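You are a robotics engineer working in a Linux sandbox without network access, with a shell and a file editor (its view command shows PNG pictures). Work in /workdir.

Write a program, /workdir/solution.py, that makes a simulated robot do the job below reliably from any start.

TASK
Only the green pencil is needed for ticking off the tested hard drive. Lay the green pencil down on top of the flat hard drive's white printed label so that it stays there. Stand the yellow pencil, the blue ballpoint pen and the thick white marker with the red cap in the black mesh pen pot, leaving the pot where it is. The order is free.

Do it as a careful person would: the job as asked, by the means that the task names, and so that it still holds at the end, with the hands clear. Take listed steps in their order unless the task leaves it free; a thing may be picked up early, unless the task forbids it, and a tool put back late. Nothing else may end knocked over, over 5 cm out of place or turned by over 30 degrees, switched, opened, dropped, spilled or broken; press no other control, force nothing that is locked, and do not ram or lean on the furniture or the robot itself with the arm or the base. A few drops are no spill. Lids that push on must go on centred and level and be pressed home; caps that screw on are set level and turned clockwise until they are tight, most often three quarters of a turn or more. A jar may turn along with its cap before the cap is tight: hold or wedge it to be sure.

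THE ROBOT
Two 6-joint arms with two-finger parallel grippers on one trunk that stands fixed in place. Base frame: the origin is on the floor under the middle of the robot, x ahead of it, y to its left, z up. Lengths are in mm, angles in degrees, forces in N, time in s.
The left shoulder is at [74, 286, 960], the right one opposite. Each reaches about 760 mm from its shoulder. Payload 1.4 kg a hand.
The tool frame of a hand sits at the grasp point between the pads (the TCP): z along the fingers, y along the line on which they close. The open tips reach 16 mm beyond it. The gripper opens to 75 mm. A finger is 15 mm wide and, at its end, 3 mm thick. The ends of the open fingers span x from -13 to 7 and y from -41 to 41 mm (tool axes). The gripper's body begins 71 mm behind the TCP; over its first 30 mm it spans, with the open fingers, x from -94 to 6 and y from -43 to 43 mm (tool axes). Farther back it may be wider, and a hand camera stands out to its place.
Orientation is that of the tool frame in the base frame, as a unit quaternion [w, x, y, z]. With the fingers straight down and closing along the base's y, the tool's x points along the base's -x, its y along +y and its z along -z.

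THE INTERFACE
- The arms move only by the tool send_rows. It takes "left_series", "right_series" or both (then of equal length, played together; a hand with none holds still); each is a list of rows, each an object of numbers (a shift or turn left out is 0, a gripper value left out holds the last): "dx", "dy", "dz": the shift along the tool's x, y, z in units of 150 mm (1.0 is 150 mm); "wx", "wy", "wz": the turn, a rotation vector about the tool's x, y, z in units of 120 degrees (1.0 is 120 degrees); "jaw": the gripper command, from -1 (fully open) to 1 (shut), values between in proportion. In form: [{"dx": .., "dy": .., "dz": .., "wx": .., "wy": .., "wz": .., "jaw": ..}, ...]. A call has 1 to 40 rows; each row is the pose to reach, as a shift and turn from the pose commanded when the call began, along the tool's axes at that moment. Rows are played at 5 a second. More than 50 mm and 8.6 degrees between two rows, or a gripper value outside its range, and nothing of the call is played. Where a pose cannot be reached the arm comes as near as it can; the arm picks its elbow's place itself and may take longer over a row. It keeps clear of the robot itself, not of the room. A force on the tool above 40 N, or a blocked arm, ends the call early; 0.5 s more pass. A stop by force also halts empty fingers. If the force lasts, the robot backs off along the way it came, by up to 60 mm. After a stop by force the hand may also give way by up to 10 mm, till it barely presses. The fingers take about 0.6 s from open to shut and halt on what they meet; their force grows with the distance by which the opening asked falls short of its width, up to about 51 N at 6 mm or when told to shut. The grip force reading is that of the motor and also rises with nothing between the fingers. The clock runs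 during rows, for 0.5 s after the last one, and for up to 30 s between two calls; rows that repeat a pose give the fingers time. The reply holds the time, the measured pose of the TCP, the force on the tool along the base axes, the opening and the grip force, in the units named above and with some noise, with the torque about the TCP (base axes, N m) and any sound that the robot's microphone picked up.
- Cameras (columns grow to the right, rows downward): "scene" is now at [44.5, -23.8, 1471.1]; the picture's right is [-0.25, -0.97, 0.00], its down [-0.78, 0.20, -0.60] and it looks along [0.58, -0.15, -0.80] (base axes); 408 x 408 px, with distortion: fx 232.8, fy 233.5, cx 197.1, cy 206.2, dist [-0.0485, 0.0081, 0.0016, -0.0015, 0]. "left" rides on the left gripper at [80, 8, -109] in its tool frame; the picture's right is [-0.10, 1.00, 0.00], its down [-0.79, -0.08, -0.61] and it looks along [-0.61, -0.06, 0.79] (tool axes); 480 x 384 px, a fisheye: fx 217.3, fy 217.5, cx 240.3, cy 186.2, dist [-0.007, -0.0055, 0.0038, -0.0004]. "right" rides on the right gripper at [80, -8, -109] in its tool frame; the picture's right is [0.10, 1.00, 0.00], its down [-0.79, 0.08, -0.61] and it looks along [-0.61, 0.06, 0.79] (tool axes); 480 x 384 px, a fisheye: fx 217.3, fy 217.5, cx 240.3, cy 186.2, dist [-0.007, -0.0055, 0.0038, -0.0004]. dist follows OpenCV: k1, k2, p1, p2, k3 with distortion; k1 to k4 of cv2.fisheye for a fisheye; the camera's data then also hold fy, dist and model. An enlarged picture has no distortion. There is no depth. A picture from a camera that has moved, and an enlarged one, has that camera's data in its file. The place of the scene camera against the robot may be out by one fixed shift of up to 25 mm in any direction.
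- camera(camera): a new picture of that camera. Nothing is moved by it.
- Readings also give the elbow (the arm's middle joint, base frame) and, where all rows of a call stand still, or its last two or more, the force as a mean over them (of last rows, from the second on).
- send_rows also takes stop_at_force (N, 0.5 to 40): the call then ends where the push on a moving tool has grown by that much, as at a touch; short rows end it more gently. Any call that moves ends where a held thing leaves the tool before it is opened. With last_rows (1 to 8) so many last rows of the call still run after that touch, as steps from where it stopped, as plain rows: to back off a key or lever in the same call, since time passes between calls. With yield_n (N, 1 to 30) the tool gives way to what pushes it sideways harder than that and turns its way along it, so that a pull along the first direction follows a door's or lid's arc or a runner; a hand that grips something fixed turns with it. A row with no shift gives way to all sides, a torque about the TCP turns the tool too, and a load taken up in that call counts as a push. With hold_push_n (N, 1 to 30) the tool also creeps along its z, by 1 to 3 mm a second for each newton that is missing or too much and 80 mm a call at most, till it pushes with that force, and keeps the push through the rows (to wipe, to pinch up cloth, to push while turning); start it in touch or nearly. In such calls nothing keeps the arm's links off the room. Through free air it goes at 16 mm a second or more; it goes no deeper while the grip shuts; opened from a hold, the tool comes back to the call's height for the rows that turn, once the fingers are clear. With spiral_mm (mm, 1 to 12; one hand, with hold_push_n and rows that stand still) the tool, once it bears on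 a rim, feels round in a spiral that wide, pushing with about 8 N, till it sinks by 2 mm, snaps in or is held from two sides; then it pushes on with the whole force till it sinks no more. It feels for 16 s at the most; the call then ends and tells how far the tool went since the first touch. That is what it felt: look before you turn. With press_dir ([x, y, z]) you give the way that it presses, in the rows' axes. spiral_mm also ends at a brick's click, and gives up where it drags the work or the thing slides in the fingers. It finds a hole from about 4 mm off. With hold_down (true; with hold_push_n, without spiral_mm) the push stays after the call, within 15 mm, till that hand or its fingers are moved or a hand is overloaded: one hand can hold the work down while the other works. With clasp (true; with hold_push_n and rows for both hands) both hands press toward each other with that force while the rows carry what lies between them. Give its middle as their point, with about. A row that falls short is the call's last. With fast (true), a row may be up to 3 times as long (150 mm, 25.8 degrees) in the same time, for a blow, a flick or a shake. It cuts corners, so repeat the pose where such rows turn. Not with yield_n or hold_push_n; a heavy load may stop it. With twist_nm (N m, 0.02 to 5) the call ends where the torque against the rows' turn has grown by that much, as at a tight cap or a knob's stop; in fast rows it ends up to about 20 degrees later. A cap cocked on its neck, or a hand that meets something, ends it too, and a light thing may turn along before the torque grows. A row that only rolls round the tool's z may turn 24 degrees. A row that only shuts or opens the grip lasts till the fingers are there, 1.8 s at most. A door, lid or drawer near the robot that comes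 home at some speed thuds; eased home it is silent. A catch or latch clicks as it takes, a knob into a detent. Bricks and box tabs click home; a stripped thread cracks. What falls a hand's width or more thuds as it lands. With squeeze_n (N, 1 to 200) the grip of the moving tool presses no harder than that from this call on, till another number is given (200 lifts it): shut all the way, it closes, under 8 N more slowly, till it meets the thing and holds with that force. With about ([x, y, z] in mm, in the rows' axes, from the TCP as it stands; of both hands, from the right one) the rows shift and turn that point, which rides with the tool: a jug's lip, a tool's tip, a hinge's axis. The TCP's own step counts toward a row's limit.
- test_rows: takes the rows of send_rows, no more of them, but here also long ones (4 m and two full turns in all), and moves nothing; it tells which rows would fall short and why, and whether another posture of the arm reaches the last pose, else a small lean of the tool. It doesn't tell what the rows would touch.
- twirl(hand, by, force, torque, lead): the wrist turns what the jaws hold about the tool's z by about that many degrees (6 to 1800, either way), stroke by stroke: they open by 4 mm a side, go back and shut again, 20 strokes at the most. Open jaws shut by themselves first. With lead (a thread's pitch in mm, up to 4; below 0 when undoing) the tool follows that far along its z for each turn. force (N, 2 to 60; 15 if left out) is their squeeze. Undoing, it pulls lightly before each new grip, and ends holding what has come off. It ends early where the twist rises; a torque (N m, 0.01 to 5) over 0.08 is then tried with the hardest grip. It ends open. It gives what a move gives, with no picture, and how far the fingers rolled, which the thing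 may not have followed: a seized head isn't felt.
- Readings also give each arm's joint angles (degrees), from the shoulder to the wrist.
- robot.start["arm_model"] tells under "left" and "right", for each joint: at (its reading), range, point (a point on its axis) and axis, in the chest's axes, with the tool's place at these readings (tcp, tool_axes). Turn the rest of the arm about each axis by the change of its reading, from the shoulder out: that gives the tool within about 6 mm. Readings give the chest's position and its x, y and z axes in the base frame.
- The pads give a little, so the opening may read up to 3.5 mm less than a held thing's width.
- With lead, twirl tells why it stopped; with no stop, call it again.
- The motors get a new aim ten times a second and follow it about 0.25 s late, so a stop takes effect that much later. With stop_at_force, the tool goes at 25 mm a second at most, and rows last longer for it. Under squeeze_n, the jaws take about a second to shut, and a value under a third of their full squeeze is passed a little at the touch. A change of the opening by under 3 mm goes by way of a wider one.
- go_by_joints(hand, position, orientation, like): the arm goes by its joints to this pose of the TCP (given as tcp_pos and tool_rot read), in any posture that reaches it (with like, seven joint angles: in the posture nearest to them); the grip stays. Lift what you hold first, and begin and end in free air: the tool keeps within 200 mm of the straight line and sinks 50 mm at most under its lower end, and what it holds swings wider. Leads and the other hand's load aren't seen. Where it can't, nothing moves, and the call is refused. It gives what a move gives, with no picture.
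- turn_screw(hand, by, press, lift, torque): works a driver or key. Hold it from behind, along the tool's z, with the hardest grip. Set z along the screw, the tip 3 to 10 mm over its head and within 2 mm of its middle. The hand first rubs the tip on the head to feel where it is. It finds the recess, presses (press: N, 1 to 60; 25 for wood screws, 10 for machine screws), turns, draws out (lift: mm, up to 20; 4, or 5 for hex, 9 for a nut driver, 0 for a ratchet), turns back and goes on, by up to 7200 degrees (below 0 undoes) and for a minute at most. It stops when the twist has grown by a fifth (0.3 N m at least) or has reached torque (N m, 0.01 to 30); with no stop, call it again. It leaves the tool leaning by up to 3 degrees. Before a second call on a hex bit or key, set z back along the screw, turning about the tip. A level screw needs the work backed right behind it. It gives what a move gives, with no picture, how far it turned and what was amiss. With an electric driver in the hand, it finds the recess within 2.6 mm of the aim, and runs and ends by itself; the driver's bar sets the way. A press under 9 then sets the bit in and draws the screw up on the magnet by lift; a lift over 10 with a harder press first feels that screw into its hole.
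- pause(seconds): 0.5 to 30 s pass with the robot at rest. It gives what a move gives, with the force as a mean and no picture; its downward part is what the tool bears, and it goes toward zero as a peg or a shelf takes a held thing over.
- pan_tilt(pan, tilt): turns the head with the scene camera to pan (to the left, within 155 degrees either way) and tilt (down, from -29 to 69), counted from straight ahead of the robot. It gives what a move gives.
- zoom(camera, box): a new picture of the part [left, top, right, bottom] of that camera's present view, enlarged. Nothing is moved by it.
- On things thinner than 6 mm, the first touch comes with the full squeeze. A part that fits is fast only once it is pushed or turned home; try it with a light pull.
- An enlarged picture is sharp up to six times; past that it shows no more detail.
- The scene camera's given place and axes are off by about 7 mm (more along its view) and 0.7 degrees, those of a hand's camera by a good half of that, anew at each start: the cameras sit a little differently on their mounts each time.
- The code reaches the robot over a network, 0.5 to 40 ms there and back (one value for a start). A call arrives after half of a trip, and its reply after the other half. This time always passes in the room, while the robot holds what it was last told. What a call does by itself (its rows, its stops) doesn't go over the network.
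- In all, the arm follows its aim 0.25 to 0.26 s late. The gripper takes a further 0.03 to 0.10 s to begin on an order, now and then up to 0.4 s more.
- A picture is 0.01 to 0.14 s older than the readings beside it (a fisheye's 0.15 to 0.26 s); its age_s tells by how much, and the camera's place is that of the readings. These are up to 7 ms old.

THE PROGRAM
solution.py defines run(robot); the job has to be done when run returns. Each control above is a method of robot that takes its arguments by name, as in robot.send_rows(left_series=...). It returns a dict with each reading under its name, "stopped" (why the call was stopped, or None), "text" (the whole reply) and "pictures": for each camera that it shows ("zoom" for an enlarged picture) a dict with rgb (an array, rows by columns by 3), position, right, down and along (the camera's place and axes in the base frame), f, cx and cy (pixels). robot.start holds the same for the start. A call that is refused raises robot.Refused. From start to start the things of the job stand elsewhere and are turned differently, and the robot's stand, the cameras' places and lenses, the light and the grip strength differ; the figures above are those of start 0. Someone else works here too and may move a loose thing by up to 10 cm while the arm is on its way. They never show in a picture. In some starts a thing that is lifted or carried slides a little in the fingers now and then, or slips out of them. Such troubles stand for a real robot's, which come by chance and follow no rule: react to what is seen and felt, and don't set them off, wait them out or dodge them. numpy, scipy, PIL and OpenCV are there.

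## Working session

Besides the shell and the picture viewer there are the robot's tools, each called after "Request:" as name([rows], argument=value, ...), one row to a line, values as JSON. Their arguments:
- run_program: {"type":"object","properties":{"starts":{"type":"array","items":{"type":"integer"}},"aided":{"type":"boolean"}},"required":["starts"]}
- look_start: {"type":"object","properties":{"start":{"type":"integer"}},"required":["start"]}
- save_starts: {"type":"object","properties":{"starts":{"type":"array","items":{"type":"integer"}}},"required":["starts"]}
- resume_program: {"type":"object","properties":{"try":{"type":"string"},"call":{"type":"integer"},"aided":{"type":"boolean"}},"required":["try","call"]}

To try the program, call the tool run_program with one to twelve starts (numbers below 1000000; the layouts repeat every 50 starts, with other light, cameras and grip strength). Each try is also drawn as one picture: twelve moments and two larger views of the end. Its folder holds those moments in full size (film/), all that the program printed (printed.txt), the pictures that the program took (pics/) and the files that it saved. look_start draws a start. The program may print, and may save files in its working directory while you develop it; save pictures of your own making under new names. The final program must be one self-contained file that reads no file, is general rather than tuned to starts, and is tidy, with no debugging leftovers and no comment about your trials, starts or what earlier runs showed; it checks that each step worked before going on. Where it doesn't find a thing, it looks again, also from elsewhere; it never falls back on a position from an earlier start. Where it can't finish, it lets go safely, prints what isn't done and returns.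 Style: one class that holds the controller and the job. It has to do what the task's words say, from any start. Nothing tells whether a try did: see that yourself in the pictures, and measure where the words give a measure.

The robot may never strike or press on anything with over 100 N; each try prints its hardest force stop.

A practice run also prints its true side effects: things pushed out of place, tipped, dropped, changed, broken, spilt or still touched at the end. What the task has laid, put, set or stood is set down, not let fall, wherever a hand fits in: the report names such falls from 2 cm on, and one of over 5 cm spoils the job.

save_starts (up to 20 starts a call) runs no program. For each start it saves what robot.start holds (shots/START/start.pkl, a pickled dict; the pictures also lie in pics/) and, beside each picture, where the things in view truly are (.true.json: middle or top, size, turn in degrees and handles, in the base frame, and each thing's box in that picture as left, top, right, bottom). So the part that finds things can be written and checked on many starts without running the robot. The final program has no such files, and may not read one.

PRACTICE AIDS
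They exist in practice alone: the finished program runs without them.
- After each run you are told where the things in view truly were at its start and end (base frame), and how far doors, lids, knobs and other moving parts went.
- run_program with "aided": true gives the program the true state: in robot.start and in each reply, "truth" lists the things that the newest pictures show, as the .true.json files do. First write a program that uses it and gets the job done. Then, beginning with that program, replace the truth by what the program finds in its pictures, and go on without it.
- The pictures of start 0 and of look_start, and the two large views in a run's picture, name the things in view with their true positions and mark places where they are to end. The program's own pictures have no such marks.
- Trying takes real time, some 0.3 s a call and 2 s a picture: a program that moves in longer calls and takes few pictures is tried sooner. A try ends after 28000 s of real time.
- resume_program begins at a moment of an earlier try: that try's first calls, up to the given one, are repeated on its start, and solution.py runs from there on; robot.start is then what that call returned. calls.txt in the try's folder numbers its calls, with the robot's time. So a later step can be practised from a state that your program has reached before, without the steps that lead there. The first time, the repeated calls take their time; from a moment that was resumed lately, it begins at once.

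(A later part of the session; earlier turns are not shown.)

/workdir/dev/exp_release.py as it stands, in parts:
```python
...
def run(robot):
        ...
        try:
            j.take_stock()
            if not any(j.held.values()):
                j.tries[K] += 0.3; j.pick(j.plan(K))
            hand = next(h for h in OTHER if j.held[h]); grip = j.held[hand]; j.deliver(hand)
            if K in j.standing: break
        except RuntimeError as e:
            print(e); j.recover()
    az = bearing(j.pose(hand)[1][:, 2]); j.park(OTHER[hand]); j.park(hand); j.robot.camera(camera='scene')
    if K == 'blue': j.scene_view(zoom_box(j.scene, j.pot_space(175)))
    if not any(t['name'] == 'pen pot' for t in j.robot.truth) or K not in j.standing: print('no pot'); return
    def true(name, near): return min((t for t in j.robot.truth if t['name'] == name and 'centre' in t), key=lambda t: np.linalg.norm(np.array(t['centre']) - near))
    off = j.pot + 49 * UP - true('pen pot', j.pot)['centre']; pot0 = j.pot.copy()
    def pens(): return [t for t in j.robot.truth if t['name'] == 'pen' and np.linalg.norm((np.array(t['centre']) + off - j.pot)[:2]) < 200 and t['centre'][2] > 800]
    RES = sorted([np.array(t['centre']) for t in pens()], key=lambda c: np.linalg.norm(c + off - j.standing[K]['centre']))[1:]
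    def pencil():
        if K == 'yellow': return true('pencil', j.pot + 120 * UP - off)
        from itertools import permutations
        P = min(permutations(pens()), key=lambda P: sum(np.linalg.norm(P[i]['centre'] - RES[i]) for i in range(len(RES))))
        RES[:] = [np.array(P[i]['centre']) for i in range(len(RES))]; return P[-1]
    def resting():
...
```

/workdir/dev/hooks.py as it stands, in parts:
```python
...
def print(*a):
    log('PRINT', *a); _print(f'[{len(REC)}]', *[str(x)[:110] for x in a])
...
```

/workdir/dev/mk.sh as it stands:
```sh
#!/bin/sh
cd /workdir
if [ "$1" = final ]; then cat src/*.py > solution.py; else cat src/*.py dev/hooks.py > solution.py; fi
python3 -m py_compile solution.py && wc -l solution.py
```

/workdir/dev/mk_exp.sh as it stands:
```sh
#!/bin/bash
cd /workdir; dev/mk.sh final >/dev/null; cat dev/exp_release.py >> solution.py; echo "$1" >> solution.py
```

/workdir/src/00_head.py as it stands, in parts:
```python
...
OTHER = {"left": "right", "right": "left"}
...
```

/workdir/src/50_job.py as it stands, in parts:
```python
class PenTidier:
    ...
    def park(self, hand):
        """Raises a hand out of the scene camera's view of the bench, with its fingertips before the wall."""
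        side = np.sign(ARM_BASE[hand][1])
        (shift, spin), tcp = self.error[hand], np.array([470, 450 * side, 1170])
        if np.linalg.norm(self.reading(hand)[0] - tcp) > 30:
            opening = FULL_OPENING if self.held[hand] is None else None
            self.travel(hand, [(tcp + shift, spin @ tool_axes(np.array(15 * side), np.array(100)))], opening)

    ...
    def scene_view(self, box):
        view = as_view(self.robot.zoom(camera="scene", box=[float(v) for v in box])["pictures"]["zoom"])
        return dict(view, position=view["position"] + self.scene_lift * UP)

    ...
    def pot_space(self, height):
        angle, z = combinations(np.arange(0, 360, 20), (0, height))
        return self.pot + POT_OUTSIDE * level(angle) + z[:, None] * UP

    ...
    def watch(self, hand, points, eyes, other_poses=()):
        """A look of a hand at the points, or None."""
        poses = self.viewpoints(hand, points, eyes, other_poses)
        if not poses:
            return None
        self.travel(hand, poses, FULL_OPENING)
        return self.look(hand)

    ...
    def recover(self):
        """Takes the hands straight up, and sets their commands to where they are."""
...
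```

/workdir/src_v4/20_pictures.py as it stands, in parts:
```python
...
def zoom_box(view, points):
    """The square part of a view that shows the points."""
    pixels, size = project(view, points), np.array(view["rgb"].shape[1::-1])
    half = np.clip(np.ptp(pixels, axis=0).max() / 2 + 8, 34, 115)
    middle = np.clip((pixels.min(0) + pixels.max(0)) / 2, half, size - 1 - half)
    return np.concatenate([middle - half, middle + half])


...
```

Request:
run_program(starts=[16,21,25,10,29,2], aided=true)

```text
start 16: the program ran to its end; ended at 262 s after 163 calls; force stops 0; side effects: none; picture: runs/026_start16/film.png
truly, at the start (base frame, mm): pencil middle [396.0, -130.0, 764.0], turned 130.0 degrees; hard drive middle [544.0, -200.0, 764.0], turned -178.0 degrees; pencil middle [410.0, 94.0, 764.0], turned 58.0 degrees; pot of pens top [525.0, 192.0, 764.0], turned 89.0 degrees; pen middle [547.0, -79.0, 765.0], turned -101.0 degrees; marker pen middle [472.0, 323.0, 769.0], turned -108.0 degrees; pen middle [500.0, 179.0, 835.0], turned 25.0 degrees; pen middle [549.0, 207.0, 835.0], turned -151.0 degrees; pen pot middle [525.0, 192.0, 809.0], turned 89.0 degrees; memory module middle [646.0, 212.0, 765.0], turned -90.0 degrees; rechargeable cell middle [666.0, -86.0, 767.0], turned -82.0 degrees; antistatic tray middle [665.0, 210.0, 767.0], turned -90.0 degrees; rechargeable cell middle [678.0, -119.0, 767.0], turned -113.0 degrees; memory module middle [684.0, 206.0, 765.0], turned -90.0 degrees; green circuit board middle [666.0, 348.0, 765.0], turned -71.0 degrees; cleaning swab middle [635.0, 462.0, 763.0], turned -87.0 degrees
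truly, at the end (base frame, mm): pencil middle [396.0, -130.0, 764.0], turned 130.0 degrees; hard drive middle [544.0, -200.0, 764.0], turned -178.0 degrees; pencil middle [523.0, 222.0, 849.0], turned 110.0 degrees; pot of pens top [526.0, 192.0, 764.0], turned 89.0 degrees; pen middle [547.0, -79.0, 765.0], turned -101.0 degrees; marker pen middle [472.0, 323.0, 769.0], turned -108.0 degrees; pen middle [550.0, 207.0, 834.0], turned -151.0 degrees; pen middle [501.0, 179.0, 835.0], turned 25.0 degrees; solder reel middle [588.0, -568.0, 793.0], turned -90.0 degrees; cleaning swab middle [635.0, 462.0, 763.0], turned -87.0 degrees; flux remover beaker middle [735.0, 452.0, 823.0], turned -90.0 degrees; laptop fan wheel middle [449.0, -654.0, 785.0], turned to 0.0 degrees (shut 0.0, open 360.0); dust brush middle [624.0, -392.0, 765.0], turned 90.0 degrees; first control key middle [674.0, -472.0, 776.0], slid to -0.0 (shut 0.0, open 3.0); menu key middle [671.0, -496.0, 776.0], slid to -0.0 (shut 0.0, open 3.0)
truly, parts that move: battery lock slider slides from 0 (shut) to 3 (open) mm: 0 at the start, 0 to 0 on the way, 0 at the end; laptop fan wheel turns from 0 (shut) to 360 (open) degrees: 0 at the start, 0 to 0 on the way, 0 at the end; first control key slides from 0 (shut) to 3 (open) mm: -0 at the start, -0 to -0 on the way, -0 at the end; menu key slides from 0 (shut) to 3 (open) mm: -0 at the start, -0 to -0 on the way, -0 at the end; caddy screw turns from 0 (shut) to 720 (open) degrees: 0 at the start, 0 to 0 on the way, 0 at the end; memory test key slides from 0 (shut) to 2 (open) mm: -0 at the start, -0 to -0 on the way, -0 at the end; second contact spring slides from 0 (shut) to 2 (open) mm: -0 at the start, -0 to -0 on the way, -0 at the end; caddy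 screw turns from 0 (shut) to 720 (open) degrees: 0 at the start, 0 to 0 on the way, 0 at the end
the left hand has lost the yellow pencil
no pot

start 21: the program ran to its end; ended at 127 s after 78 calls; force stops 0; side effects: none; picture: runs/026_start21/film.png
truly, at the start (base frame, mm): pencil middle [378.0, -218.0, 764.0], turned -66.0 degrees; hard drive middle [520.0, -232.0, 764.0], turned 85.0 degrees; pencil middle [376.0, 126.0, 764.0], turned -91.0 degrees; pot of pens top [580.0, 36.0, 764.0], turned 109.0 degrees; pen middle [462.0, -68.0, 765.0], turned 100.0 degrees; marker pen middle [459.0, 202.0, 769.0], turned -90.0 degrees; pen middle [561.0, 15.0, 835.0], turned 45.0 degrees; pen middle [598.0, 58.0, 835.0], turned -131.0 degrees; pen pot middle [580.0, 36.0, 809.0], turned 109.0 degrees; memory module middle [646.0, 212.0, 765.0], turned -90.0 degrees; antistatic tray middle [665.0, 210.0, 767.0], turned -90.0 degrees; memory module middle [684.0, 206.0, 765.0], turned -90.0 degrees
truly, at the end (base frame, mm): pencil middle [378.0, -218.0, 764.0], turned -66.0 degrees; hard drive middle [520.0, -232.0, 764.0], turned 85.0 degrees; pencil middle [576.0, 65.0, 848.0], turned 102.0 degrees; pot of pens top [580.0, 36.0, 764.0], turned 109.0 degrees; pen middle [462.0, -68.0, 765.0], turned 100.0 degrees; marker pen middle [459.0, 202.0, 769.0], turned -90.0 degrees; cleaning swab middle [635.0, 462.0, 763.0], turned -87.0 degrees; flux remover beaker middle [735.0, 452.0, 823.0], turned -90.0 degrees; green circuit board middle [666.0, 348.0, 765.0], turned -71.0 degrees; solder reel middle [588.0, -568.0, 793.0], turned -90.0 degrees; laptop fan wheel middle [449.0, -654.0, 785.0], turned to 0.0 degrees (shut 0.0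, open 360.0)
truly, parts that move: battery lock slider slides from 0 (shut) to 3 (open) mm: 0 at the start, 0 to 0 on the way, 0 at the end; laptop fan wheel turns from 0 (shut) to 360 (open) degrees: 0 at the start, 0 to 0 on the way, 0 at the end; caddy screw turns from 0 (shut) to 720 (open) degrees: 0 at the start, 0 to 0 on the way, 0 at the end; memory test key slides from 0 (shut) to 2 (open) mm: -0 at the start, -0 to -0 on the way, -0 at the end; first contact spring slides from 0 (shut) to 2 (open) mm: -0 at the start, -0 to -0 on the way, -0 at the end; second contact spring slides from 0 (shut) to 2 (open) mm: -0 at the start, -0 to -0 on the way, -0 at the end; brass wool slides from 0 (shut) to 11 (open) mm: -0 at the start, -0 to -0 on the way, -0 at the end; drive dock switch turns from -12 (shut) to 12 (open) degrees: -12 at the start, -12 to -12 on the way, -12 at the end
no pot

start 25: the program ran to its end; ended at 210 s after 140 calls; force stops 0; side effects: none; picture: runs/026_start25/film.png
truly, at the start (base frame, mm): pencil middle [451.0, -283.0, 764.0], turned 122.0 degrees; hard drive middle [498.0, -156.0, 764.0], turned -177.0 degrees; pencil middle [412.0, 56.0, 764.0], turned -79.0 degrees; pot of pens top [531.0, 80.0, 764.0], turned -46.0 degrees; pen middle [583.0, -51.0, 765.0], turned -170.0 degrees; marker pen middle [433.0, 295.0, 769.0], turned 170.0 degrees; pen middle [540.0, 107.0, 835.0], turned -110.0 degrees; pen middle [524.0, 52.0, 835.0], turned 74.0 degrees; pen pot middle [531.0, 80.0, 809.0], turned -46.0 degrees; memory module middle [646.0, 162.0, 765.0], turned -90.0 degrees; antistatic tray middle [665.0, 160.0, 767.0], turned -90.0 degrees; rechargeable cell middle [666.0, -136.0, 767.0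], turned -82.0 degrees; memory module middle [684.0, 156.0, 765.0], turned -90.0 degrees; rechargeable cell middle [678.0, -169.0, 767.0], turned -113.0 degrees; green circuit board middle [666.0, 298.0, 765.0], turned -71.0 degrees; cleaning swab middle [635.0, 412.0, 763.0], turned -87.0 degrees
truly, at the end (base frame, mm): pencil middle [451.0, -283.0, 764.0], turned 122.0 degrees; hard drive middle [498.0, -156.0, 764.0], turned -177.0 degrees; pencil middle [412.0, 56.0, 764.0], turned -79.0 degrees; pot of pens top [531.0, 80.0, 764.0], turned -46.0 degrees; pen middle [551.0, 90.0, 833.0], turned -155.0 degrees; marker pen middle [433.0, 295.0, 769.0], turned 170.0 degrees; dust brush middle [624.0, -442.0, 765.0], turned 90.0 degrees; solder reel middle [588.0, -618.0, 793.0], turned -90.0 degrees; blue power board middle [680.0, -380.0, 779.0], turned -90.0 degrees; board holder middle [680.0, -380.0, 770.0], turned -90.0 degrees
truly, parts that move: first control key slides from 0 (shut) to 3 (open) mm: -0 at the start, -0 to -0 on the way, -0 at the end; menu key slides from 0 (shut) to 3 (open) mm: -0 at the start, -0 to -0 on the way, -0 at the end; battery lock slider slides from 0 (shut) to 3 (open) mm: 0 at the start, 0 to 0 on the way, 0 at the end; alt key slides from 0 (shut) to 3 (open) mm: -0 at the start, -0 to -0 on the way, -0 at the end; first shift key slides from 0 (shut) to 3 (open) mm: -0 at the start, -0 to -0 on the way, -0 at the end; backslash key slides from 0 (shut) to 3 (open) mm: -0 at the start, -0 to -0 on the way, -0 at the end; memory test key slides from 0 (shut) to 2 (open) mm: -0 at the start, -0 to -0 on the way, -0 at the end; second contact spring slides from 0 (shut) to 2 (open) mm: -0 at the start, -0 to -0 on the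 way, -0 at the end
no pot

start 10: the program ran to its end; ended at 193 s after 121 calls; force stops 0; side effects: none; picture: runs/026_start10/film.png
truly, at the start (base frame, mm): pencil middle [480.0, -126.0, 764.0], turned 79.0 degrees; hard drive middle [616.0, -177.0, 764.0], turned -59.0 degrees; pencil middle [582.0, 78.0, 764.0], turned -13.0 degrees; pot of pens top [605.0, -20.0, 764.0], turned 114.0 degrees; pen middle [430.0, -32.0, 765.0], turned 80.0 degrees; marker pen middle [479.0, 313.0, 769.0], turned 165.0 degrees; pen middle [621.0, 4.0, 835.0], turned -126.0 degrees; pen middle [588.0, -42.0, 835.0], turned 50.0 degrees; pen pot middle [605.0, -20.0, 809.0], turned 114.0 degrees; laptop fan wheel middle [499.0, -654.0, 785.0], turned to 0.0 degrees (shut 0.0, open 360.0); memory module middle [696.0, 212.0, 765.0], turned -90.0 degrees; antistatic tray middle [715.0, 210.0, 767.0], turned -90.0 degrees; memory module middle [734.0, 206.0, 765.0], turned -90.0 degrees; green circuit board middle [716.0, 348.0, 765.0], turned -71.0 degrees
truly, at the end (base frame, mm): pencil middle [480.0, -126.0, 764.0], turned 79.0 degrees; hard drive middle [616.0, -177.0, 764.0], turned -59.0 degrees; pencil middle [582.0, 78.0, 764.0], turned -13.0 degrees; pot of pens top [605.0, -20.0, 764.0], turned 114.0 degrees; pen middle [613.0, -41.0, 832.0], turned 115.0 degrees; marker pen middle [479.0, 313.0, 769.0], turned 165.0 degrees; solder reel middle [638.0, -568.0, 793.0], turned -90.0 degrees; laptop fan wheel middle [499.0, -654.0, 785.0], turned to 0.0 degrees (shut 0.0, open 360.0)
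truly, parts that move: laptop fan wheel turns from 0 (shut) to 360 (open) degrees: 0 at the start, 0 to 0 on the way, 0 at the end; battery lock slider slides from 0 (shut) to 3 (open) mm: 0 at the start, 0 to 0 on the way, 0 at the end; caddy screw turns from 0 (shut) to 720 (open) degrees: 0 at the start, 0 to 0 on the way, 0 at the end; first contact spring slides from 0 (shut) to 2 (open) mm: -0 at the start, -0 to -0 on the way, -0 at the end; second contact spring slides from 0 (shut) to 2 (open) mm: -0 at the start, -0 to -0 on the way, -0 at the end; memory test key slides from 0 (shut) to 2 (open) mm: -0 at the start, -0 to -0 on the way, -0 at the end; brass wool slides from 0 (shut) to 11 (open) mm: -0 at the start, -0 to -0 on the way, -0 at the end; space key slides from 0 (shut) to 3 (open) mm: -0 at the start, -0 to -0 on the way, -0 at the end
no pot

start 29: the program ran to its end; ended at 196 s after 127 calls; force stops 0; side effects: none; picture: runs/026_start29/film.png
truly, at the start (base frame, mm): pencil middle [390.0, -355.0, 764.0], turned -77.0 degrees; hard drive middle [547.0, -265.0, 764.0], turned -119.0 degrees; pencil middle [412.0, 79.0, 764.0], turned 67.0 degrees; pot of pens top [543.0, 23.0, 764.0], turned -56.0 degrees; pen middle [515.0, -140.0, 765.0], turned -153.0 degrees; marker pen middle [541.0, 296.0, 769.0], turned -120.0 degrees; pen middle [531.0, -3.0, 835.0], turned 64.0 degrees; pen middle [556.0, 48.0, 835.0], turned -120.0 degrees; pen pot middle [543.0, 23.0, 809.0], turned -56.0 degrees; rechargeable cell middle [666.0, -136.0, 767.0], turned -82.0 degrees; rechargeable cell middle [678.0, -169.0, 767.0], turned -113.0 degrees; memory module middle [646.0, 162.0, 765.0], turned -90.0 degrees;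 antistatic tray middle [665.0, 160.0, 767.0], turned -90.0 degrees; iron cord middle [720.0, -255.0, 771.0]; memory module middle [684.0, 156.0, 765.0], turned -90.0 degrees; dust brush middle [624.0, -442.0, 765.0], turned 90.0 degrees
truly, at the end (base frame, mm): pencil middle [390.0, -355.0, 764.0], turned -77.0 degrees; hard drive middle [547.0, -265.0, 764.0], turned -119.0 degrees; pencil middle [412.0, 79.0, 764.0], turned 67.0 degrees; pot of pens top [543.0, 23.0, 764.0], turned -56.0 degrees; pen middle [564.0, 31.0, 832.0], turned -156.0 degrees; marker pen middle [541.0, 296.0, 769.0], turned -120.0 degrees; dust brush middle [624.0, -442.0, 765.0], turned 90.0 degrees; solder reel middle [588.0, -618.0, 793.0], turned -90.0 degrees; blue power board middle [680.0, -380.0, 779.0], turned -90.0 degrees; cleaning swab middle [635.0, 412.0, 763.0], turned -87.0 degrees; board holder middle [680.0, -380.0, 770.0], turned -90.0 degrees; flux remover beaker middle [735.0, 402.0, 823.0], turned -90.0 degrees; caps lock key middle [711.0, -529.0, 777.0], slid to -0.0 (shut 0.0, open 3.0)
truly, parts that move: first control key slides from 0 (shut) to 3 (open) mm: -0 at the start, -0 to -0 on the way, -0 at the end; menu key slides from 0 (shut) to 3 (open) mm: -0 at the start, -0 to -0 on the way, -0 at the end; first shift key slides from 0 (shut) to 3 (open) mm: -0 at the start, -0 to -0 on the way, -0 at the end; alt key slides from 0 (shut) to 3 (open) mm: -0 at the start, -0 to -0 on the way, -0 at the end; battery lock slider slides from 0 (shut) to 3 (open) mm: 0 at the start, 0 to 0 on the way, 0 at the end; backslash key slides from 0 (shut) to 3 (open) mm: -0 at the start, -0 to -0 on the way, -0 at the end; memory test key slides from 0 (shut) to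 2 (open) mm: -0 at the start, -0 to -0 on the way, -0 at the end; first contact spring slides from 0 (shut) to 2 (open) mm: -0 at the start, -0 to -0 on the way, -0 at the end
no pot

start 2: the program crashed; ended at 67 s after 41 calls; force stops 0; side effects: none; picture: runs/026_start2/film.png
truly, at the start (base frame, mm): pencil middle [593.0, -284.0, 764.0], turned 35.0 degrees; hard drive middle [667.0, -122.0, 764.0], turned 87.0 degrees; pencil middle [498.0, 81.0, 764.0], turned 92.0 degrees; pot of pens top [642.0, 224.0, 764.0], turned 126.0 degrees; pen middle [585.0, -22.0, 765.0], turned 104.0 degrees; marker pen middle [497.0, 256.0, 769.0], turned -35.0 degrees; pen middle [630.0, 199.0, 835.0], turned 62.0 degrees; pen pot middle [642.0, 224.0, 809.0], turned 126.0 degrees; pen middle [653.0, 251.0, 835.0], turned -114.0 degrees; laptop fan wheel middle [549.0, -655.0, 785.0], turned to 0.0 degrees (shut 0.0, open 360.0)
truly, at the end (base frame, mm): pencil middle [593.0, -284.0, 764.0], turned 35.0 degrees; hard drive middle [667.0, -122.0, 764.0], turned 87.0 degrees; pencil middle [493.0, 91.0, 764.0], turned 93.0 degrees; pot of pens top [642.0, 224.0, 764.0], turned 126.0 degrees; pen middle [585.0, -22.0, 765.0], turned 104.0 degrees; marker pen middle [497.0, 256.0, 769.0], turned -35.0 degrees; pen middle [630.0, 199.0, 835.0], turned 62.0 degrees; pen pot middle [642.0, 224.0, 809.0], turned 126.0 degrees; pen middle [653.0, 251.0, 835.0], turned -114.0 degrees; memory module middle [746.0, 212.0, 765.0], turned -90.0 degrees; antistatic tray middle [765.0, 210.0, 767.0], turned -90.0 degrees; memory module middle [784.0, 206.0, 765.0], turned -90.0 degrees; green circuit board middle [766.0, 348.0, 765.0], turned -71.0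 degrees; memory test key middle [870.0, 184.0, 791.0], slid to -0.0 (shut 0.0, open 2.0); cleaning swab middle [735.0, 462.0, 763.0], turned -87.0 degrees; alcohol tin lid middle [860.0, 315.0, 785.0], turned -90.0 degrees
truly, parts that move: laptop fan wheel turns from 0 (shut) to 360 (open) degrees: 0 at the start, 0 to 0 on the way, 0 at the end; battery lock slider slides from 0 (shut) to 3 (open) mm: 0 at the start, 0 to 0 on the way, 0 at the end; first contact spring slides from 0 (shut) to 2 (open) mm: -0 at the start, -0 to -0 on the way, -0 at the end; second contact spring slides from 0 (shut) to 2 (open) mm: -0 at the start, -0 to -0 on the way, -0 at the end; memory test key slides from 0 (shut) to 2 (open) mm: -0 at the start, -0 to -0 on the way, -0 at the end
the left hand has lost the yellow pencil
Traceback (most recent call last):
  File "solution.py", line 1530, in run
    j.tries[K] += 0.3; j.pick(j.plan(K))
                       ~~~~~~^^^^^^^^^^^
  File "solution.py", line 1355, in pick
    self.shift(hand, 85 * UP)
    ~~~~~~~~~~^^^^^^^^^^^^^^^
  File "solution.py", line 923, in shift
    self.slide(hand, (tcp + by, axes), step)
    ~~~~~~~~~~^^^^^^^^^^^^^^^^^^^^^^^^^^^^^^
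  File "solution.py", line 919, in slide
    self.send(hand, [between(aim, end, min(k / count, 1)) for k in range(1, count + 2)])
    ~~~~~~~~~^^^^^^^^^^^^^^^^^^^^^^^^^^^^^^^^^^^^^^^^^^^^^^^^^^^^^^^^^^^^^^^^^^^^^^^^^^^
  File "solution.py", line 901, in send
    self.check_grips()
    ~~~~~~~~~~~~~~~~^^
  File "solution.py", line 909, in check_grips
    raise RuntimeError(f"the {hand} hand has lost the {PENS[grip['kind']]['name']}")
RuntimeError: the left hand has lost the yellow pencil

During handling of the above exception, another exception occurred:

Traceback (most recent call last):
  File "solution.py", line 1534, in run
    print(e); j.recover()
              ~~~~~~~~~^^
  File "solution.py", line 1483, in recover
    self.shift(hand, max((1090 if over_pot else 860) - tcp[2], 0) * UP)
    ~~~~~~~~~~^^^^^^^^^^^^^^^^^^^^^^^^^^^^^^^^^^^^^^^^^^^^^^^^^^^^^^^^^
  File "solution.py", line 923, in shift
    self.slide(hand, (tcp + by, axes), step)
    ~~~~~~~~~~^^^^^^^^^^^^^^^^^^^^^^^^^^^^^^
  File "solution.py", line 919, in slide
    self.send(hand, [between(aim, end, min(k / count, 1)) for k in range(1, count + 2)])
    ~~~~~~~~~^^^^^^^^^^^^^^^^^^^^^^^^^^^^^^^^^^^^^^^^^^^^^^^^^^^^^^^^^^^^^^^^^^^^^^^^^^^
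  File "solution.py", line 903, in send
    raise RuntimeError(self.now["stopped"])
RuntimeError: stopped in row 2 (left hand): the held thing left the tool; the commanded pose is now the measured one
```

```bash
cd /workdir && python - <<'EOF'
s=open('dev/exp_release.py').read()
s=s.replace("j.park(OTHER[hand]); j.park(hand); j.robot.camera(camera='scene')\n    if K == 'blue': j.scene_view(zoom_box(j.scene, j.pot_space(175)))\n","""j.park(OTHER[hand])
    for _ in range(5):
        j.watch(hand, j.pot_space(175), [])
        if {'pen pot', 'pencil'} <= {t['name'] for t in j.robot.truth} and sum(t['name'] == 'pen' for t in j.robot.truth) >= 3: break
""")
s=s.replace("            print(e); j.recover()","            print(e)\n            for _ in range(2):\n                with suppress(Exception): j.recover(); break")
open('dev/exp_release.py','w').write(s)
EOF
dev/mk_exp.sh "END_SHARE=0.15; BLUE_SHARE=1; BUDGET=900; ALL_FACTORS=dict(yellow=dict(foot=(17,19,21,23),gap=(4,6,8),slack=(3,8),depth=(12,)),blue=dict(foot=(2,6,10,14,18),gap=(4,7),slack=(3,8),depth=(11,)))"
```

```text
(no output)
```

Request:
run_program(starts=[10,29], aided=true)

```text
start 10: the program ran to its end; ended at 409 s after 247 calls; force stops 0; side effects: pot of pens pen3 was pushed out of place; picture: runs/027_start10/film.png
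truly, at the start (base frame, mm): pencil middle [480.0, -126.0, 764.0], turned 79.0 degrees; hard drive middle [616.0, -177.0, 764.0], turned -59.0 degrees; pencil middle [582.0, 78.0, 764.0], turned -13.0 degrees; pot of pens top [605.0, -20.0, 764.0], turned 114.0 degrees; pen middle [430.0, -32.0, 765.0], turned 80.0 degrees; marker pen middle [479.0, 313.0, 769.0], turned 165.0 degrees; pen middle [621.0, 4.0, 835.0], turned -126.0 degrees; pen middle [588.0, -42.0, 835.0], turned 50.0 degrees; pen pot middle [605.0, -20.0, 809.0], turned 114.0 degrees; laptop fan wheel middle [499.0, -654.0, 785.0], turned to 0.0 degrees (shut 0.0, open 360.0); memory module middle [696.0, 212.0, 765.0], turned -90.0 degrees; antistatic tray middle [715.0, 210.0, 767.0], turned -90.0 degrees; memory module middle [734.0, 206.0, 765.0], turned -90.0 degrees; green circuit board middle [716.0, 348.0, 765.0], turned -71.0 degrees
truly, at the end (base frame, mm): pencil middle [480.0, -126.0, 764.0], turned 79.0 degrees; hard drive middle [616.0, -177.0, 764.0], turned -59.0 degrees; pencil middle [582.0, 78.0, 764.0], turned -13.0 degrees; pot of pens top [608.0, -16.0, 764.0], turned 95.0 degrees; pen middle [597.0, -20.0, 823.0], turned 78.0 degrees; marker pen middle [479.0, 313.0, 769.0], turned 165.0 degrees; pen middle [631.0, 1.0, 834.0], turned -150.0 degrees; pen middle [613.0, -18.0, 823.0], turned -173.0 degrees; pen pot middle [608.0, -16.0, 809.0], turned 95.0 degrees; rechargeable cell middle [716.0, -86.0, 767.0], turned -82.0 degrees; rechargeable cell middle [728.0, -119.0, 767.0], turned -113.0 degrees; first contact spring middle [821.0, 6.0, 787.0], slid to -0.0 (shut 0.0, open 2.0); second contact spring middle [821.0, -27.0, 787.0], slid to -0.0 (shut 0.0,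 open 2.0); memory module middle [696.0, 212.0, 765.0], turned -90.0 degrees; cell charger middle [830.0, -10.0, 776.0], turned -90.0 degrees; soldering iron middle [856.0, -160.0, 803.0], turned -90.0 degrees
truly, parts that move: laptop fan wheel turns from 0 (shut) to 360 (open) degrees: 0 at the start, 0 to 0 on the way, 0 at the end; battery lock slider slides from 0 (shut) to 3 (open) mm: 0 at the start, 0 to 0 on the way, 0 at the end; caddy screw turns from 0 (shut) to 720 (open) degrees: 0 at the start, 0 to 0 on the way, 0 at the end; first contact spring slides from 0 (shut) to 2 (open) mm: -0 at the start, -0 to -0 on the way, -0 at the end; second contact spring slides from 0 (shut) to 2 (open) mm: -0 at the start, -0 to -0 on the way, -0 at the end; memory test key slides from 0 (shut) to 2 (open) mm: -0 at the start, -0 to -0 on the way, -0 at the end; space key slides from 0 (shut) to 3 (open) mm: -0 at the start, -0 to -0 on the way, -0 at the end; first control key slides from 0 (shut) to 3 (open) mm: -0 at the start, -0 to -0 on the way, -0 at the end
the right hand has lost the blue ballpoint pen
blue 3 releases, 1 slid; end 1 troubles 100

start 29: the program ran to its end; ended at 640 s after 383 calls; force stops 0; side effects: pot of pens pen6 was pushed out of place; picture: runs/027_start29/film.png
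truly, at the start (base frame, mm): pencil middle [390.0, -355.0, 764.0], turned -77.0 degrees; hard drive middle [547.0, -265.0, 764.0], turned -119.0 degrees; pencil middle [412.0, 79.0, 764.0], turned 67.0 degrees; pot of pens top [543.0, 23.0, 764.0], turned -56.0 degrees; pen middle [515.0, -140.0, 765.0], turned -153.0 degrees; marker pen middle [541.0, 296.0, 769.0], turned -120.0 degrees; pen middle [531.0, -3.0, 835.0], turned 64.0 degrees; pen middle [556.0, 48.0, 835.0], turned -120.0 degrees; pen pot middle [543.0, 23.0, 809.0], turned -56.0 degrees; rechargeable cell middle [666.0, -136.0, 767.0], turned -82.0 degrees; rechargeable cell middle [678.0, -169.0, 767.0], turned -113.0 degrees; memory module middle [646.0, 162.0, 765.0], turned -90.0 degrees; antistatic tray middle [665.0, 160.0, 767.0], turned -90.0 degrees; iron cord middle [720.0, -255.0, 771.0]; memory module middle [684.0, 156.0, 765.0], turned -90.0 degrees; dust brush middle [624.0, -442.0, 765.0], turned 90.0 degrees
truly, at the end (base frame, mm): pencil middle [390.0, -355.0, 764.0], turned -77.0 degrees; hard drive middle [547.0, -265.0, 764.0], turned -119.0 degrees; pencil middle [412.0, 79.0, 764.0], turned 67.0 degrees; pot of pens top [539.0, 28.0, 764.0], turned -44.0 degrees; pen middle [546.0, 31.0, 823.0], turned 154.0 degrees; marker pen middle [541.0, 296.0, 769.0], turned -120.0 degrees; pen middle [550.0, 42.0, 826.0], turned 157.0 degrees; pen middle [534.0, 36.0, 823.0], turned -121.0 degrees; pen pot middle [539.0, 28.0, 809.0], turned -44.0 degrees; memory module middle [646.0, 162.0, 765.0], turned -90.0 degrees; antistatic tray middle [665.0, 160.0, 767.0], turned -90.0 degrees; memory module middle [684.0, 156.0, 765.0], turned -90.0 degrees; memory test key middle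 [770.0, 134.0, 791.0], slid to -0.0 (shut 0.0, open 2.0); first contact spring middle [771.0, -44.0, 787.0], slid to -0.0 (shut 0.0, open 2.0); rechargeable cell middle [666.0, -136.0, 767.0], turned -82.0 degrees; clone key middle [821.0, 25.0, 800.0], slid to -0.0 (shut 0.0, open 2.0)
truly, parts that move: first control key slides from 0 (shut) to 3 (open) mm: -0 at the start, -0 to -0 on the way, -0 at the end; menu key slides from 0 (shut) to 3 (open) mm: -0 at the start, -0 to -0 on the way, -0 at the end; first shift key slides from 0 (shut) to 3 (open) mm: -0 at the start, -0 to -0 on the way, -0 at the end; alt key slides from 0 (shut) to 3 (open) mm: -0 at the start, -0 to -0 on the way, -0 at the end; battery lock slider slides from 0 (shut) to 3 (open) mm: 0 at the start, 0 to 0 on the way, 0 at the end; backslash key slides from 0 (shut) to 3 (open) mm: -0 at the start, -0 to -0 on the way, -0 at the end; memory test key slides from 0 (shut) to 2 (open) mm: -0 at the start, -0 to -0 on the way, -0 at the end; first contact spring slides from 0 (shut) to 2 (open) mm: -0 at the start, -0 to -0 on the way, -0 at the end
blue 0 releases, 0 slid; end 1 troubles 100
```

```bash
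cd /workdir && dev/mk_exp.sh "END_SHARE=0.15; BLUE_SHARE=0; BUDGET=1100; ALL_FACTORS=dict(yellow=dict(foot=(17,19,21,23),gap=(4,6,8),slack=(3,8),depth=(12,)))"
```

```text
(no output)
```

Request:
run_program(starts=[16,21,25,10], aided=true)

```text
start 16: the program ran to its end; ended at 232 s after 135 calls; force stops 0; side effects: none; picture: runs/028_start16/film.png
truly, at the start (base frame, mm): pencil middle [396.0, -130.0, 764.0], turned 130.0 degrees; hard drive middle [544.0, -200.0, 764.0], turned -178.0 degrees; pencil middle [410.0, 94.0, 764.0], turned 58.0 degrees; pot of pens top [525.0, 192.0, 764.0], turned 89.0 degrees; pen middle [547.0, -79.0, 765.0], turned -101.0 degrees; marker pen middle [472.0, 323.0, 769.0], turned -108.0 degrees; pen middle [500.0, 179.0, 835.0], turned 25.0 degrees; pen middle [549.0, 207.0, 835.0], turned -151.0 degrees; pen pot middle [525.0, 192.0, 809.0], turned 89.0 degrees; memory module middle [646.0, 212.0, 765.0], turned -90.0 degrees; rechargeable cell middle [666.0, -86.0, 767.0], turned -82.0 degrees; antistatic tray middle [665.0, 210.0, 767.0], turned -90.0 degrees; rechargeable cell middle [678.0, -119.0, 767.0], turned -113.0 degrees; memory module middle [684.0, 206.0, 765.0], turned -90.0 degrees; green circuit board middle [666.0, 348.0, 765.0], turned -71.0 degrees; cleaning swab middle [635.0, 462.0, 763.0], turned -87.0 degrees
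truly, at the end (base frame, mm): pencil middle [396.0, -130.0, 764.0], turned 130.0 degrees; hard drive middle [544.0, -200.0, 764.0], turned -178.0 degrees; pencil middle [542.0, 197.0, 836.0], turned 40.0 degrees; pot of pens top [525.0, 192.0, 764.0], turned 89.0 degrees; pen middle [547.0, -79.0, 765.0], turned -101.0 degrees; marker pen middle [472.0, 323.0, 769.0], turned -108.0 degrees; pen middle [502.0, 177.0, 835.0], turned 44.0 degrees; pen middle [519.0, 194.0, 823.0], turned 13.0 degrees; pen pot middle [525.0, 192.0, 809.0], turned 89.0 degrees; memory module middle [646.0, 212.0, 765.0], turned -90.0 degrees; antistatic tray middle [665.0, 210.0, 767.0], turned -90.0 degrees; memory module middle [684.0, 206.0, 765.0], turned -90.0 degrees; memory test key middle [770.0, 184.0, 791.0], slid to -0.0 (shut 0.0, open 2.0); green circuit board middle [666.0, 348.0, 765.0], turned -71.0 degrees; memory tester middle [790.0, 220.0, 780.0], turned -90.0 degrees; clone key middle [821.0, 75.0, 800.0], slid to -0.0 (shut 0.0, open 2.0)
truly, parts that move: battery lock slider slides from 0 (shut) to 3 (open) mm: 0 at the start, 0 to 0 on the way, 0 at the end; laptop fan wheel turns from 0 (shut) to 360 (open) degrees: 0 at the start, 0 to 0 on the way, 0 at the end; first control key slides from 0 (shut) to 3 (open) mm: -0 at the start, -0 to -0 on the way, -0 at the end; menu key slides from 0 (shut) to 3 (open) mm: -0 at the start, -0 to -0 on the way, -0 at the end; caddy screw turns from 0 (shut) to 720 (open) degrees: 0 at the start, 0 to 0 on the way, 0 at the end; memory test key slides from 0 (shut) to 2 (open) mm: -0 at the start, -0 to -0 on the way, -0 at the end; second contact spring slides from 0 (shut) to 2 (open) mm: -0 at the start, -0 to -0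 on the way, -0 at the end; first contact spring slides from 0 (shut) to 2 (open) mm: -0 at the start, -0 to -0 on the way, -0 at the end
yellow 0 releases, 0 slid; end -1 troubles 100

start 21: the program ran to its end; ended at 903 s after 561 calls; force stops 0; side effects: pot of pens pen6 was pushed out of place; pot of pens pen3 was pushed out of place; picture: runs/028_start21/film.png
truly, at the start (base frame, mm): pencil middle [378.0, -218.0, 764.0], turned -66.0 degrees; hard drive middle [520.0, -232.0, 764.0], turned 85.0 degrees; pencil middle [376.0, 126.0, 764.0], turned -91.0 degrees; pot of pens top [580.0, 36.0, 764.0], turned 109.0 degrees; pen middle [462.0, -68.0, 765.0], turned 100.0 degrees; marker pen middle [459.0, 202.0, 769.0], turned -90.0 degrees; pen middle [561.0, 15.0, 835.0], turned 45.0 degrees; pen middle [598.0, 58.0, 835.0], turned -131.0 degrees; pen pot middle [580.0, 36.0, 809.0], turned 109.0 degrees; memory module middle [646.0, 212.0, 765.0], turned -90.0 degrees; antistatic tray middle [665.0, 210.0, 767.0], turned -90.0 degrees; memory module middle [684.0, 206.0, 765.0], turned -90.0 degrees
truly, at the end (base frame, mm): pencil middle [378.0, -218.0, 764.0], turned -66.0 degrees; hard drive middle [520.0, -232.0, 764.0], turned 85.0 degrees; pencil middle [612.0, 44.0, 837.0], turned 9.0 degrees; pot of pens top [594.0, 52.0, 764.0], turned 107.0 degrees; pen middle [462.0, -68.0, 765.0], turned 100.0 degrees; marker pen middle [459.0, 202.0, 769.0], turned -90.0 degrees; pen middle [598.0, 54.0, 823.0], turned -166.0 degrees; pen middle [583.0, 58.0, 824.0], turned 37.0 degrees; pen pot middle [594.0, 52.0, 809.0], turned 107.0 degrees; first contact spring middle [771.0, 6.0, 787.0], slid to -0.0 (shut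 0.0, open 2.0); second contact spring middle [771.0, -27.0, 787.0], slid to -0.0 (shut 0.0, open 2.0); drive dock switch middle [820.0, 51.0, 799.0], turned to -12.0 degrees (shut -12.0, open 12.0); clone key middle [821.0, 75.0, 800.0], slid to -0.0 (shut 0.0, open 2.0); cell charger middle [780.0, -10.0, 776.0], turned -90.0 degrees; rechargeable cell middle [666.0, -86.0, 767.0], turned -82.0 degrees; memory test key middle [770.0, 184.0, 791.0], slid to -0.0 (shut 0.0, open 2.0)
truly, parts that move: battery lock slider slides from 0 (shut) to 3 (open) mm: 0 at the start, 0 to 0 on the way, 0 at the end; laptop fan wheel turns from 0 (shut) to 360 (open) degrees: 0 at the start, 0 to 0 on the way, 0 at the end; caddy screw turns from 0 (shut) to 720 (open) degrees: 0 at the start, 0 to 0 on the way, 0 at the end; memory test key slides from 0 (shut) to 2 (open) mm: -0 at the start, -0 to -0 on the way, -0 at the end; first contact spring slides from 0 (shut) to 2 (open) mm: -0 at the start, -0 to -0 on the way, -0 at the end; second contact spring slides from 0 (shut) to 2 (open) mm: -0 at the start, -0 to -0 on the way, -0 at the end; brass wool slides from 0 (shut) to 11 (open) mm: -0 at the start, -0 to -0 on the way, -0 at the end; drive dock switch turns from -12 (shut) to 12 (open) degrees: -12 at the start, -12 to -12 on the way, -12 at the end
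the yellow pencil does not go down to the pot's floor
yellow 0 releases, 0 slid; end -1 troubles 12

start 25: the program ran to its end; ended at 845 s after 531 calls; force stops 0; side effects: none; picture: runs/028_start25/film.png
truly, at the start (base frame, mm): pencil middle [451.0, -283.0, 764.0], turned 122.0 degrees; hard drive middle [498.0, -156.0, 764.0], turned -177.0 degrees; pencil middle [412.0, 56.0, 764.0], turned -79.0 degrees; pot of pens top [531.0, 80.0, 764.0], turned -46.0 degrees; pen middle [583.0, -51.0, 765.0], turned -170.0 degrees; marker pen middle [433.0, 295.0, 769.0], turned 170.0 degrees; pen middle [540.0, 107.0, 835.0], turned -110.0 degrees; pen middle [524.0, 52.0, 835.0], turned 74.0 degrees; pen pot middle [531.0, 80.0, 809.0], turned -46.0 degrees; memory module middle [646.0, 162.0, 765.0], turned -90.0 degrees; antistatic tray middle [665.0, 160.0, 767.0], turned -90.0 degrees; rechargeable cell middle [666.0, -136.0, 767.0], turned -82.0 degrees; memory module middle [684.0, 156.0, 765.0], turned -90.0 degrees; rechargeable cell middle [678.0, -169.0, 767.0], turned -113.0 degrees; green circuit board middle [666.0, 298.0, 765.0], turned -71.0 degrees; cleaning swab middle [635.0, 412.0, 763.0], turned -87.0 degrees
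truly, at the end (base frame, mm): pencil middle [451.0, -283.0, 764.0], turned 122.0 degrees; hard drive middle [498.0, -156.0, 764.0], turned -177.0 degrees; pencil middle [648.0, 8.0, 764.0], turned -35.0 degrees; pot of pens top [543.0, 81.0, 764.0], turned -53.0 degrees; pen middle [583.0, -51.0, 765.0], turned -170.0 degrees; marker pen middle [433.0, 295.0, 769.0], turned 170.0 degrees; pen middle [544.0, 65.0, 824.0], turned 160.0 degrees; pen middle [532.0, 82.0, 823.0], turned 57.0 degrees; pen pot middle [543.0, 81.0, 809.0], turned -53.0 degrees; memory module middle [646.0, 162.0, 765.0], turned -90.0 degrees; antistatic tray middle [665.0, 160.0, 767.0], turned -90.0 degrees; memory module middle [684.0, 156.0, 765.0], turned -90.0 degrees; memory test key middle [770.0, 134.0, 791.0], slid to -0.0 (shut 0.0, open 2.0); memory tester middle [790.0, 170.0, 780.0], turned -90.0 degrees; alcohol tin lid middle [760.0, 265.0, 785.0], turned -90.0 degrees; green circuit board middle [666.0, 298.0, 765.0], turned -71.0 degrees
truly, parts that move: first control key slides from 0 (shut) to 3 (open) mm: -0 at the start, -0 to -0 on the way, -0 at the end; menu key slides from 0 (shut) to 3 (open) mm: -0 at the start, -0 to -0 on the way, -0 at the end; battery lock slider slides from 0 (shut) to 3 (open) mm: 0 at the start, 0 to 0 on the way, 0 at the end; alt key slides from 0 (shut) to 3 (open) mm: -0 at the start, -0 to -0 on the way, -0 at the end; first shift key slides from 0 (shut) to 3 (open) mm: -0 at the start, -0 to -0 on the way, -0 at the end; backslash key slides from 0 (shut) to 3 (open) mm: -0 at the start, -0 to -0 on the way, -0 at the end; memory test key slides from 0 (shut) to 2 (open) mm: -0 at the start, -0 to -0 on the way, -0 at the end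; second contact spring slides from 0 (shut) to 2 (open) mm: -0 at the start, -0 to -0 on the way, -0 at the end
yellow 8 releases, 2 slid; end -1 troubles 100

start 10: the program ran to its end; ended at 1451 s after 1000 calls; force stops 0; side effects: pot of pens pen6 was pushed out of place; pot of pens pen3 was pushed out of place; picture: runs/028_start10/film.png
truly, at the start (base frame, mm): pencil middle [480.0, -126.0, 764.0], turned 79.0 degrees; hard drive middle [616.0, -177.0, 764.0], turned -59.0 degrees; pencil middle [582.0, 78.0, 764.0], turned -13.0 degrees; pot of pens top [605.0, -20.0, 764.0], turned 114.0 degrees; pen middle [430.0, -32.0, 765.0], turned 80.0 degrees; marker pen middle [479.0, 313.0, 769.0], turned 165.0 degrees; pen middle [621.0, 4.0, 835.0], turned -126.0 degrees; pen middle [588.0, -42.0, 835.0], turned 50.0 degrees; pen pot middle [605.0, -20.0, 809.0], turned 114.0 degrees; laptop fan wheel middle [499.0, -654.0, 785.0], turned to 0.0 degrees (shut 0.0, open 360.0); memory module middle [696.0, 212.0, 765.0], turned -90.0 degrees; antistatic tray middle [715.0, 210.0, 767.0], turned -90.0 degrees; memory module middle [734.0, 206.0, 765.0], turned -90.0 degrees; green circuit board middle [716.0, 348.0, 765.0], turned -71.0 degrees
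truly, at the end (base frame, mm): pencil middle [480.0, -126.0, 764.0], turned 79.0 degrees; hard drive middle [616.0, -177.0, 764.0], turned -59.0 degrees; pencil middle [637.0, -25.0, 850.0], turned -3.0 degrees; pot of pens top [607.0, -17.0, 764.0], turned 129.0 degrees; pen middle [425.0, -31.0, 766.0], turned 80.0 degrees; marker pen middle [479.0, 313.0, 769.0], turned 165.0 degrees; pen middle [600.0, -9.0, 824.0], turned -113.0 degrees; pen pot middle [607.0, -17.0, 809.0], turned 129.0 degrees; rechargeable cell middle [716.0, -86.0, 767.0], turned -82.0 degrees; rechargeable cell middle [728.0, -119.0, 767.0], turned -113.0 degrees; pen middle [483.0, 10.0, 767.0], turned 30.0 degrees; second contact spring middle [821.0, -27.0, 787.0], slid to -0.0 (shut 0.0, open 2.0); first contact spring middle [821.0, 6.0, 787.0], slid to -0.0 (shut 0.0, open 2.0); cell charger middle [830.0, -10.0, 776.0], turned -90.0 degrees; brass wool middle [840.0, -87.0, 779.0], slid to -0.0 (shut 0.0, open 11.0); soldering iron middle [856.0, -160.0, 803.0], turned -90.0 degrees
truly, parts that move: laptop fan wheel turns from 0 (shut) to 360 (open) degrees: 0 at the start, 0 to 0 on the way, 0 at the end; battery lock slider slides from 0 (shut) to 3 (open) mm: 0 at the start, 0 to 0 on the way, 0 at the end; caddy screw turns from 0 (shut) to 720 (open) degrees: 0 at the start, 0 to 0 on the way, 0 at the end; first contact spring slides from 0 (shut) to 2 (open) mm: -0 at the start, -0 to -0 on the way, -0 at the end; second contact spring slides from 0 (shut) to 2 (open) mm: -0 at the start, -0 to -0 on the way, -0 at the end; memory test key slides from 0 (shut) to 2 (open) mm: -0 at the start, -0 to -0 on the way, -0 at the end; brass wool slides from 0 (shut) to 11 (open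) mm: -0 at the start, -0 to -0 on the way, -0 at the end; drive dock switch turns from -12 (shut) to 12 (open) degrees: -12 at the start, -12 to -12 on the way, -12 at the end
yellow 35 releases, 7 slid; end -1 troubles 0
```

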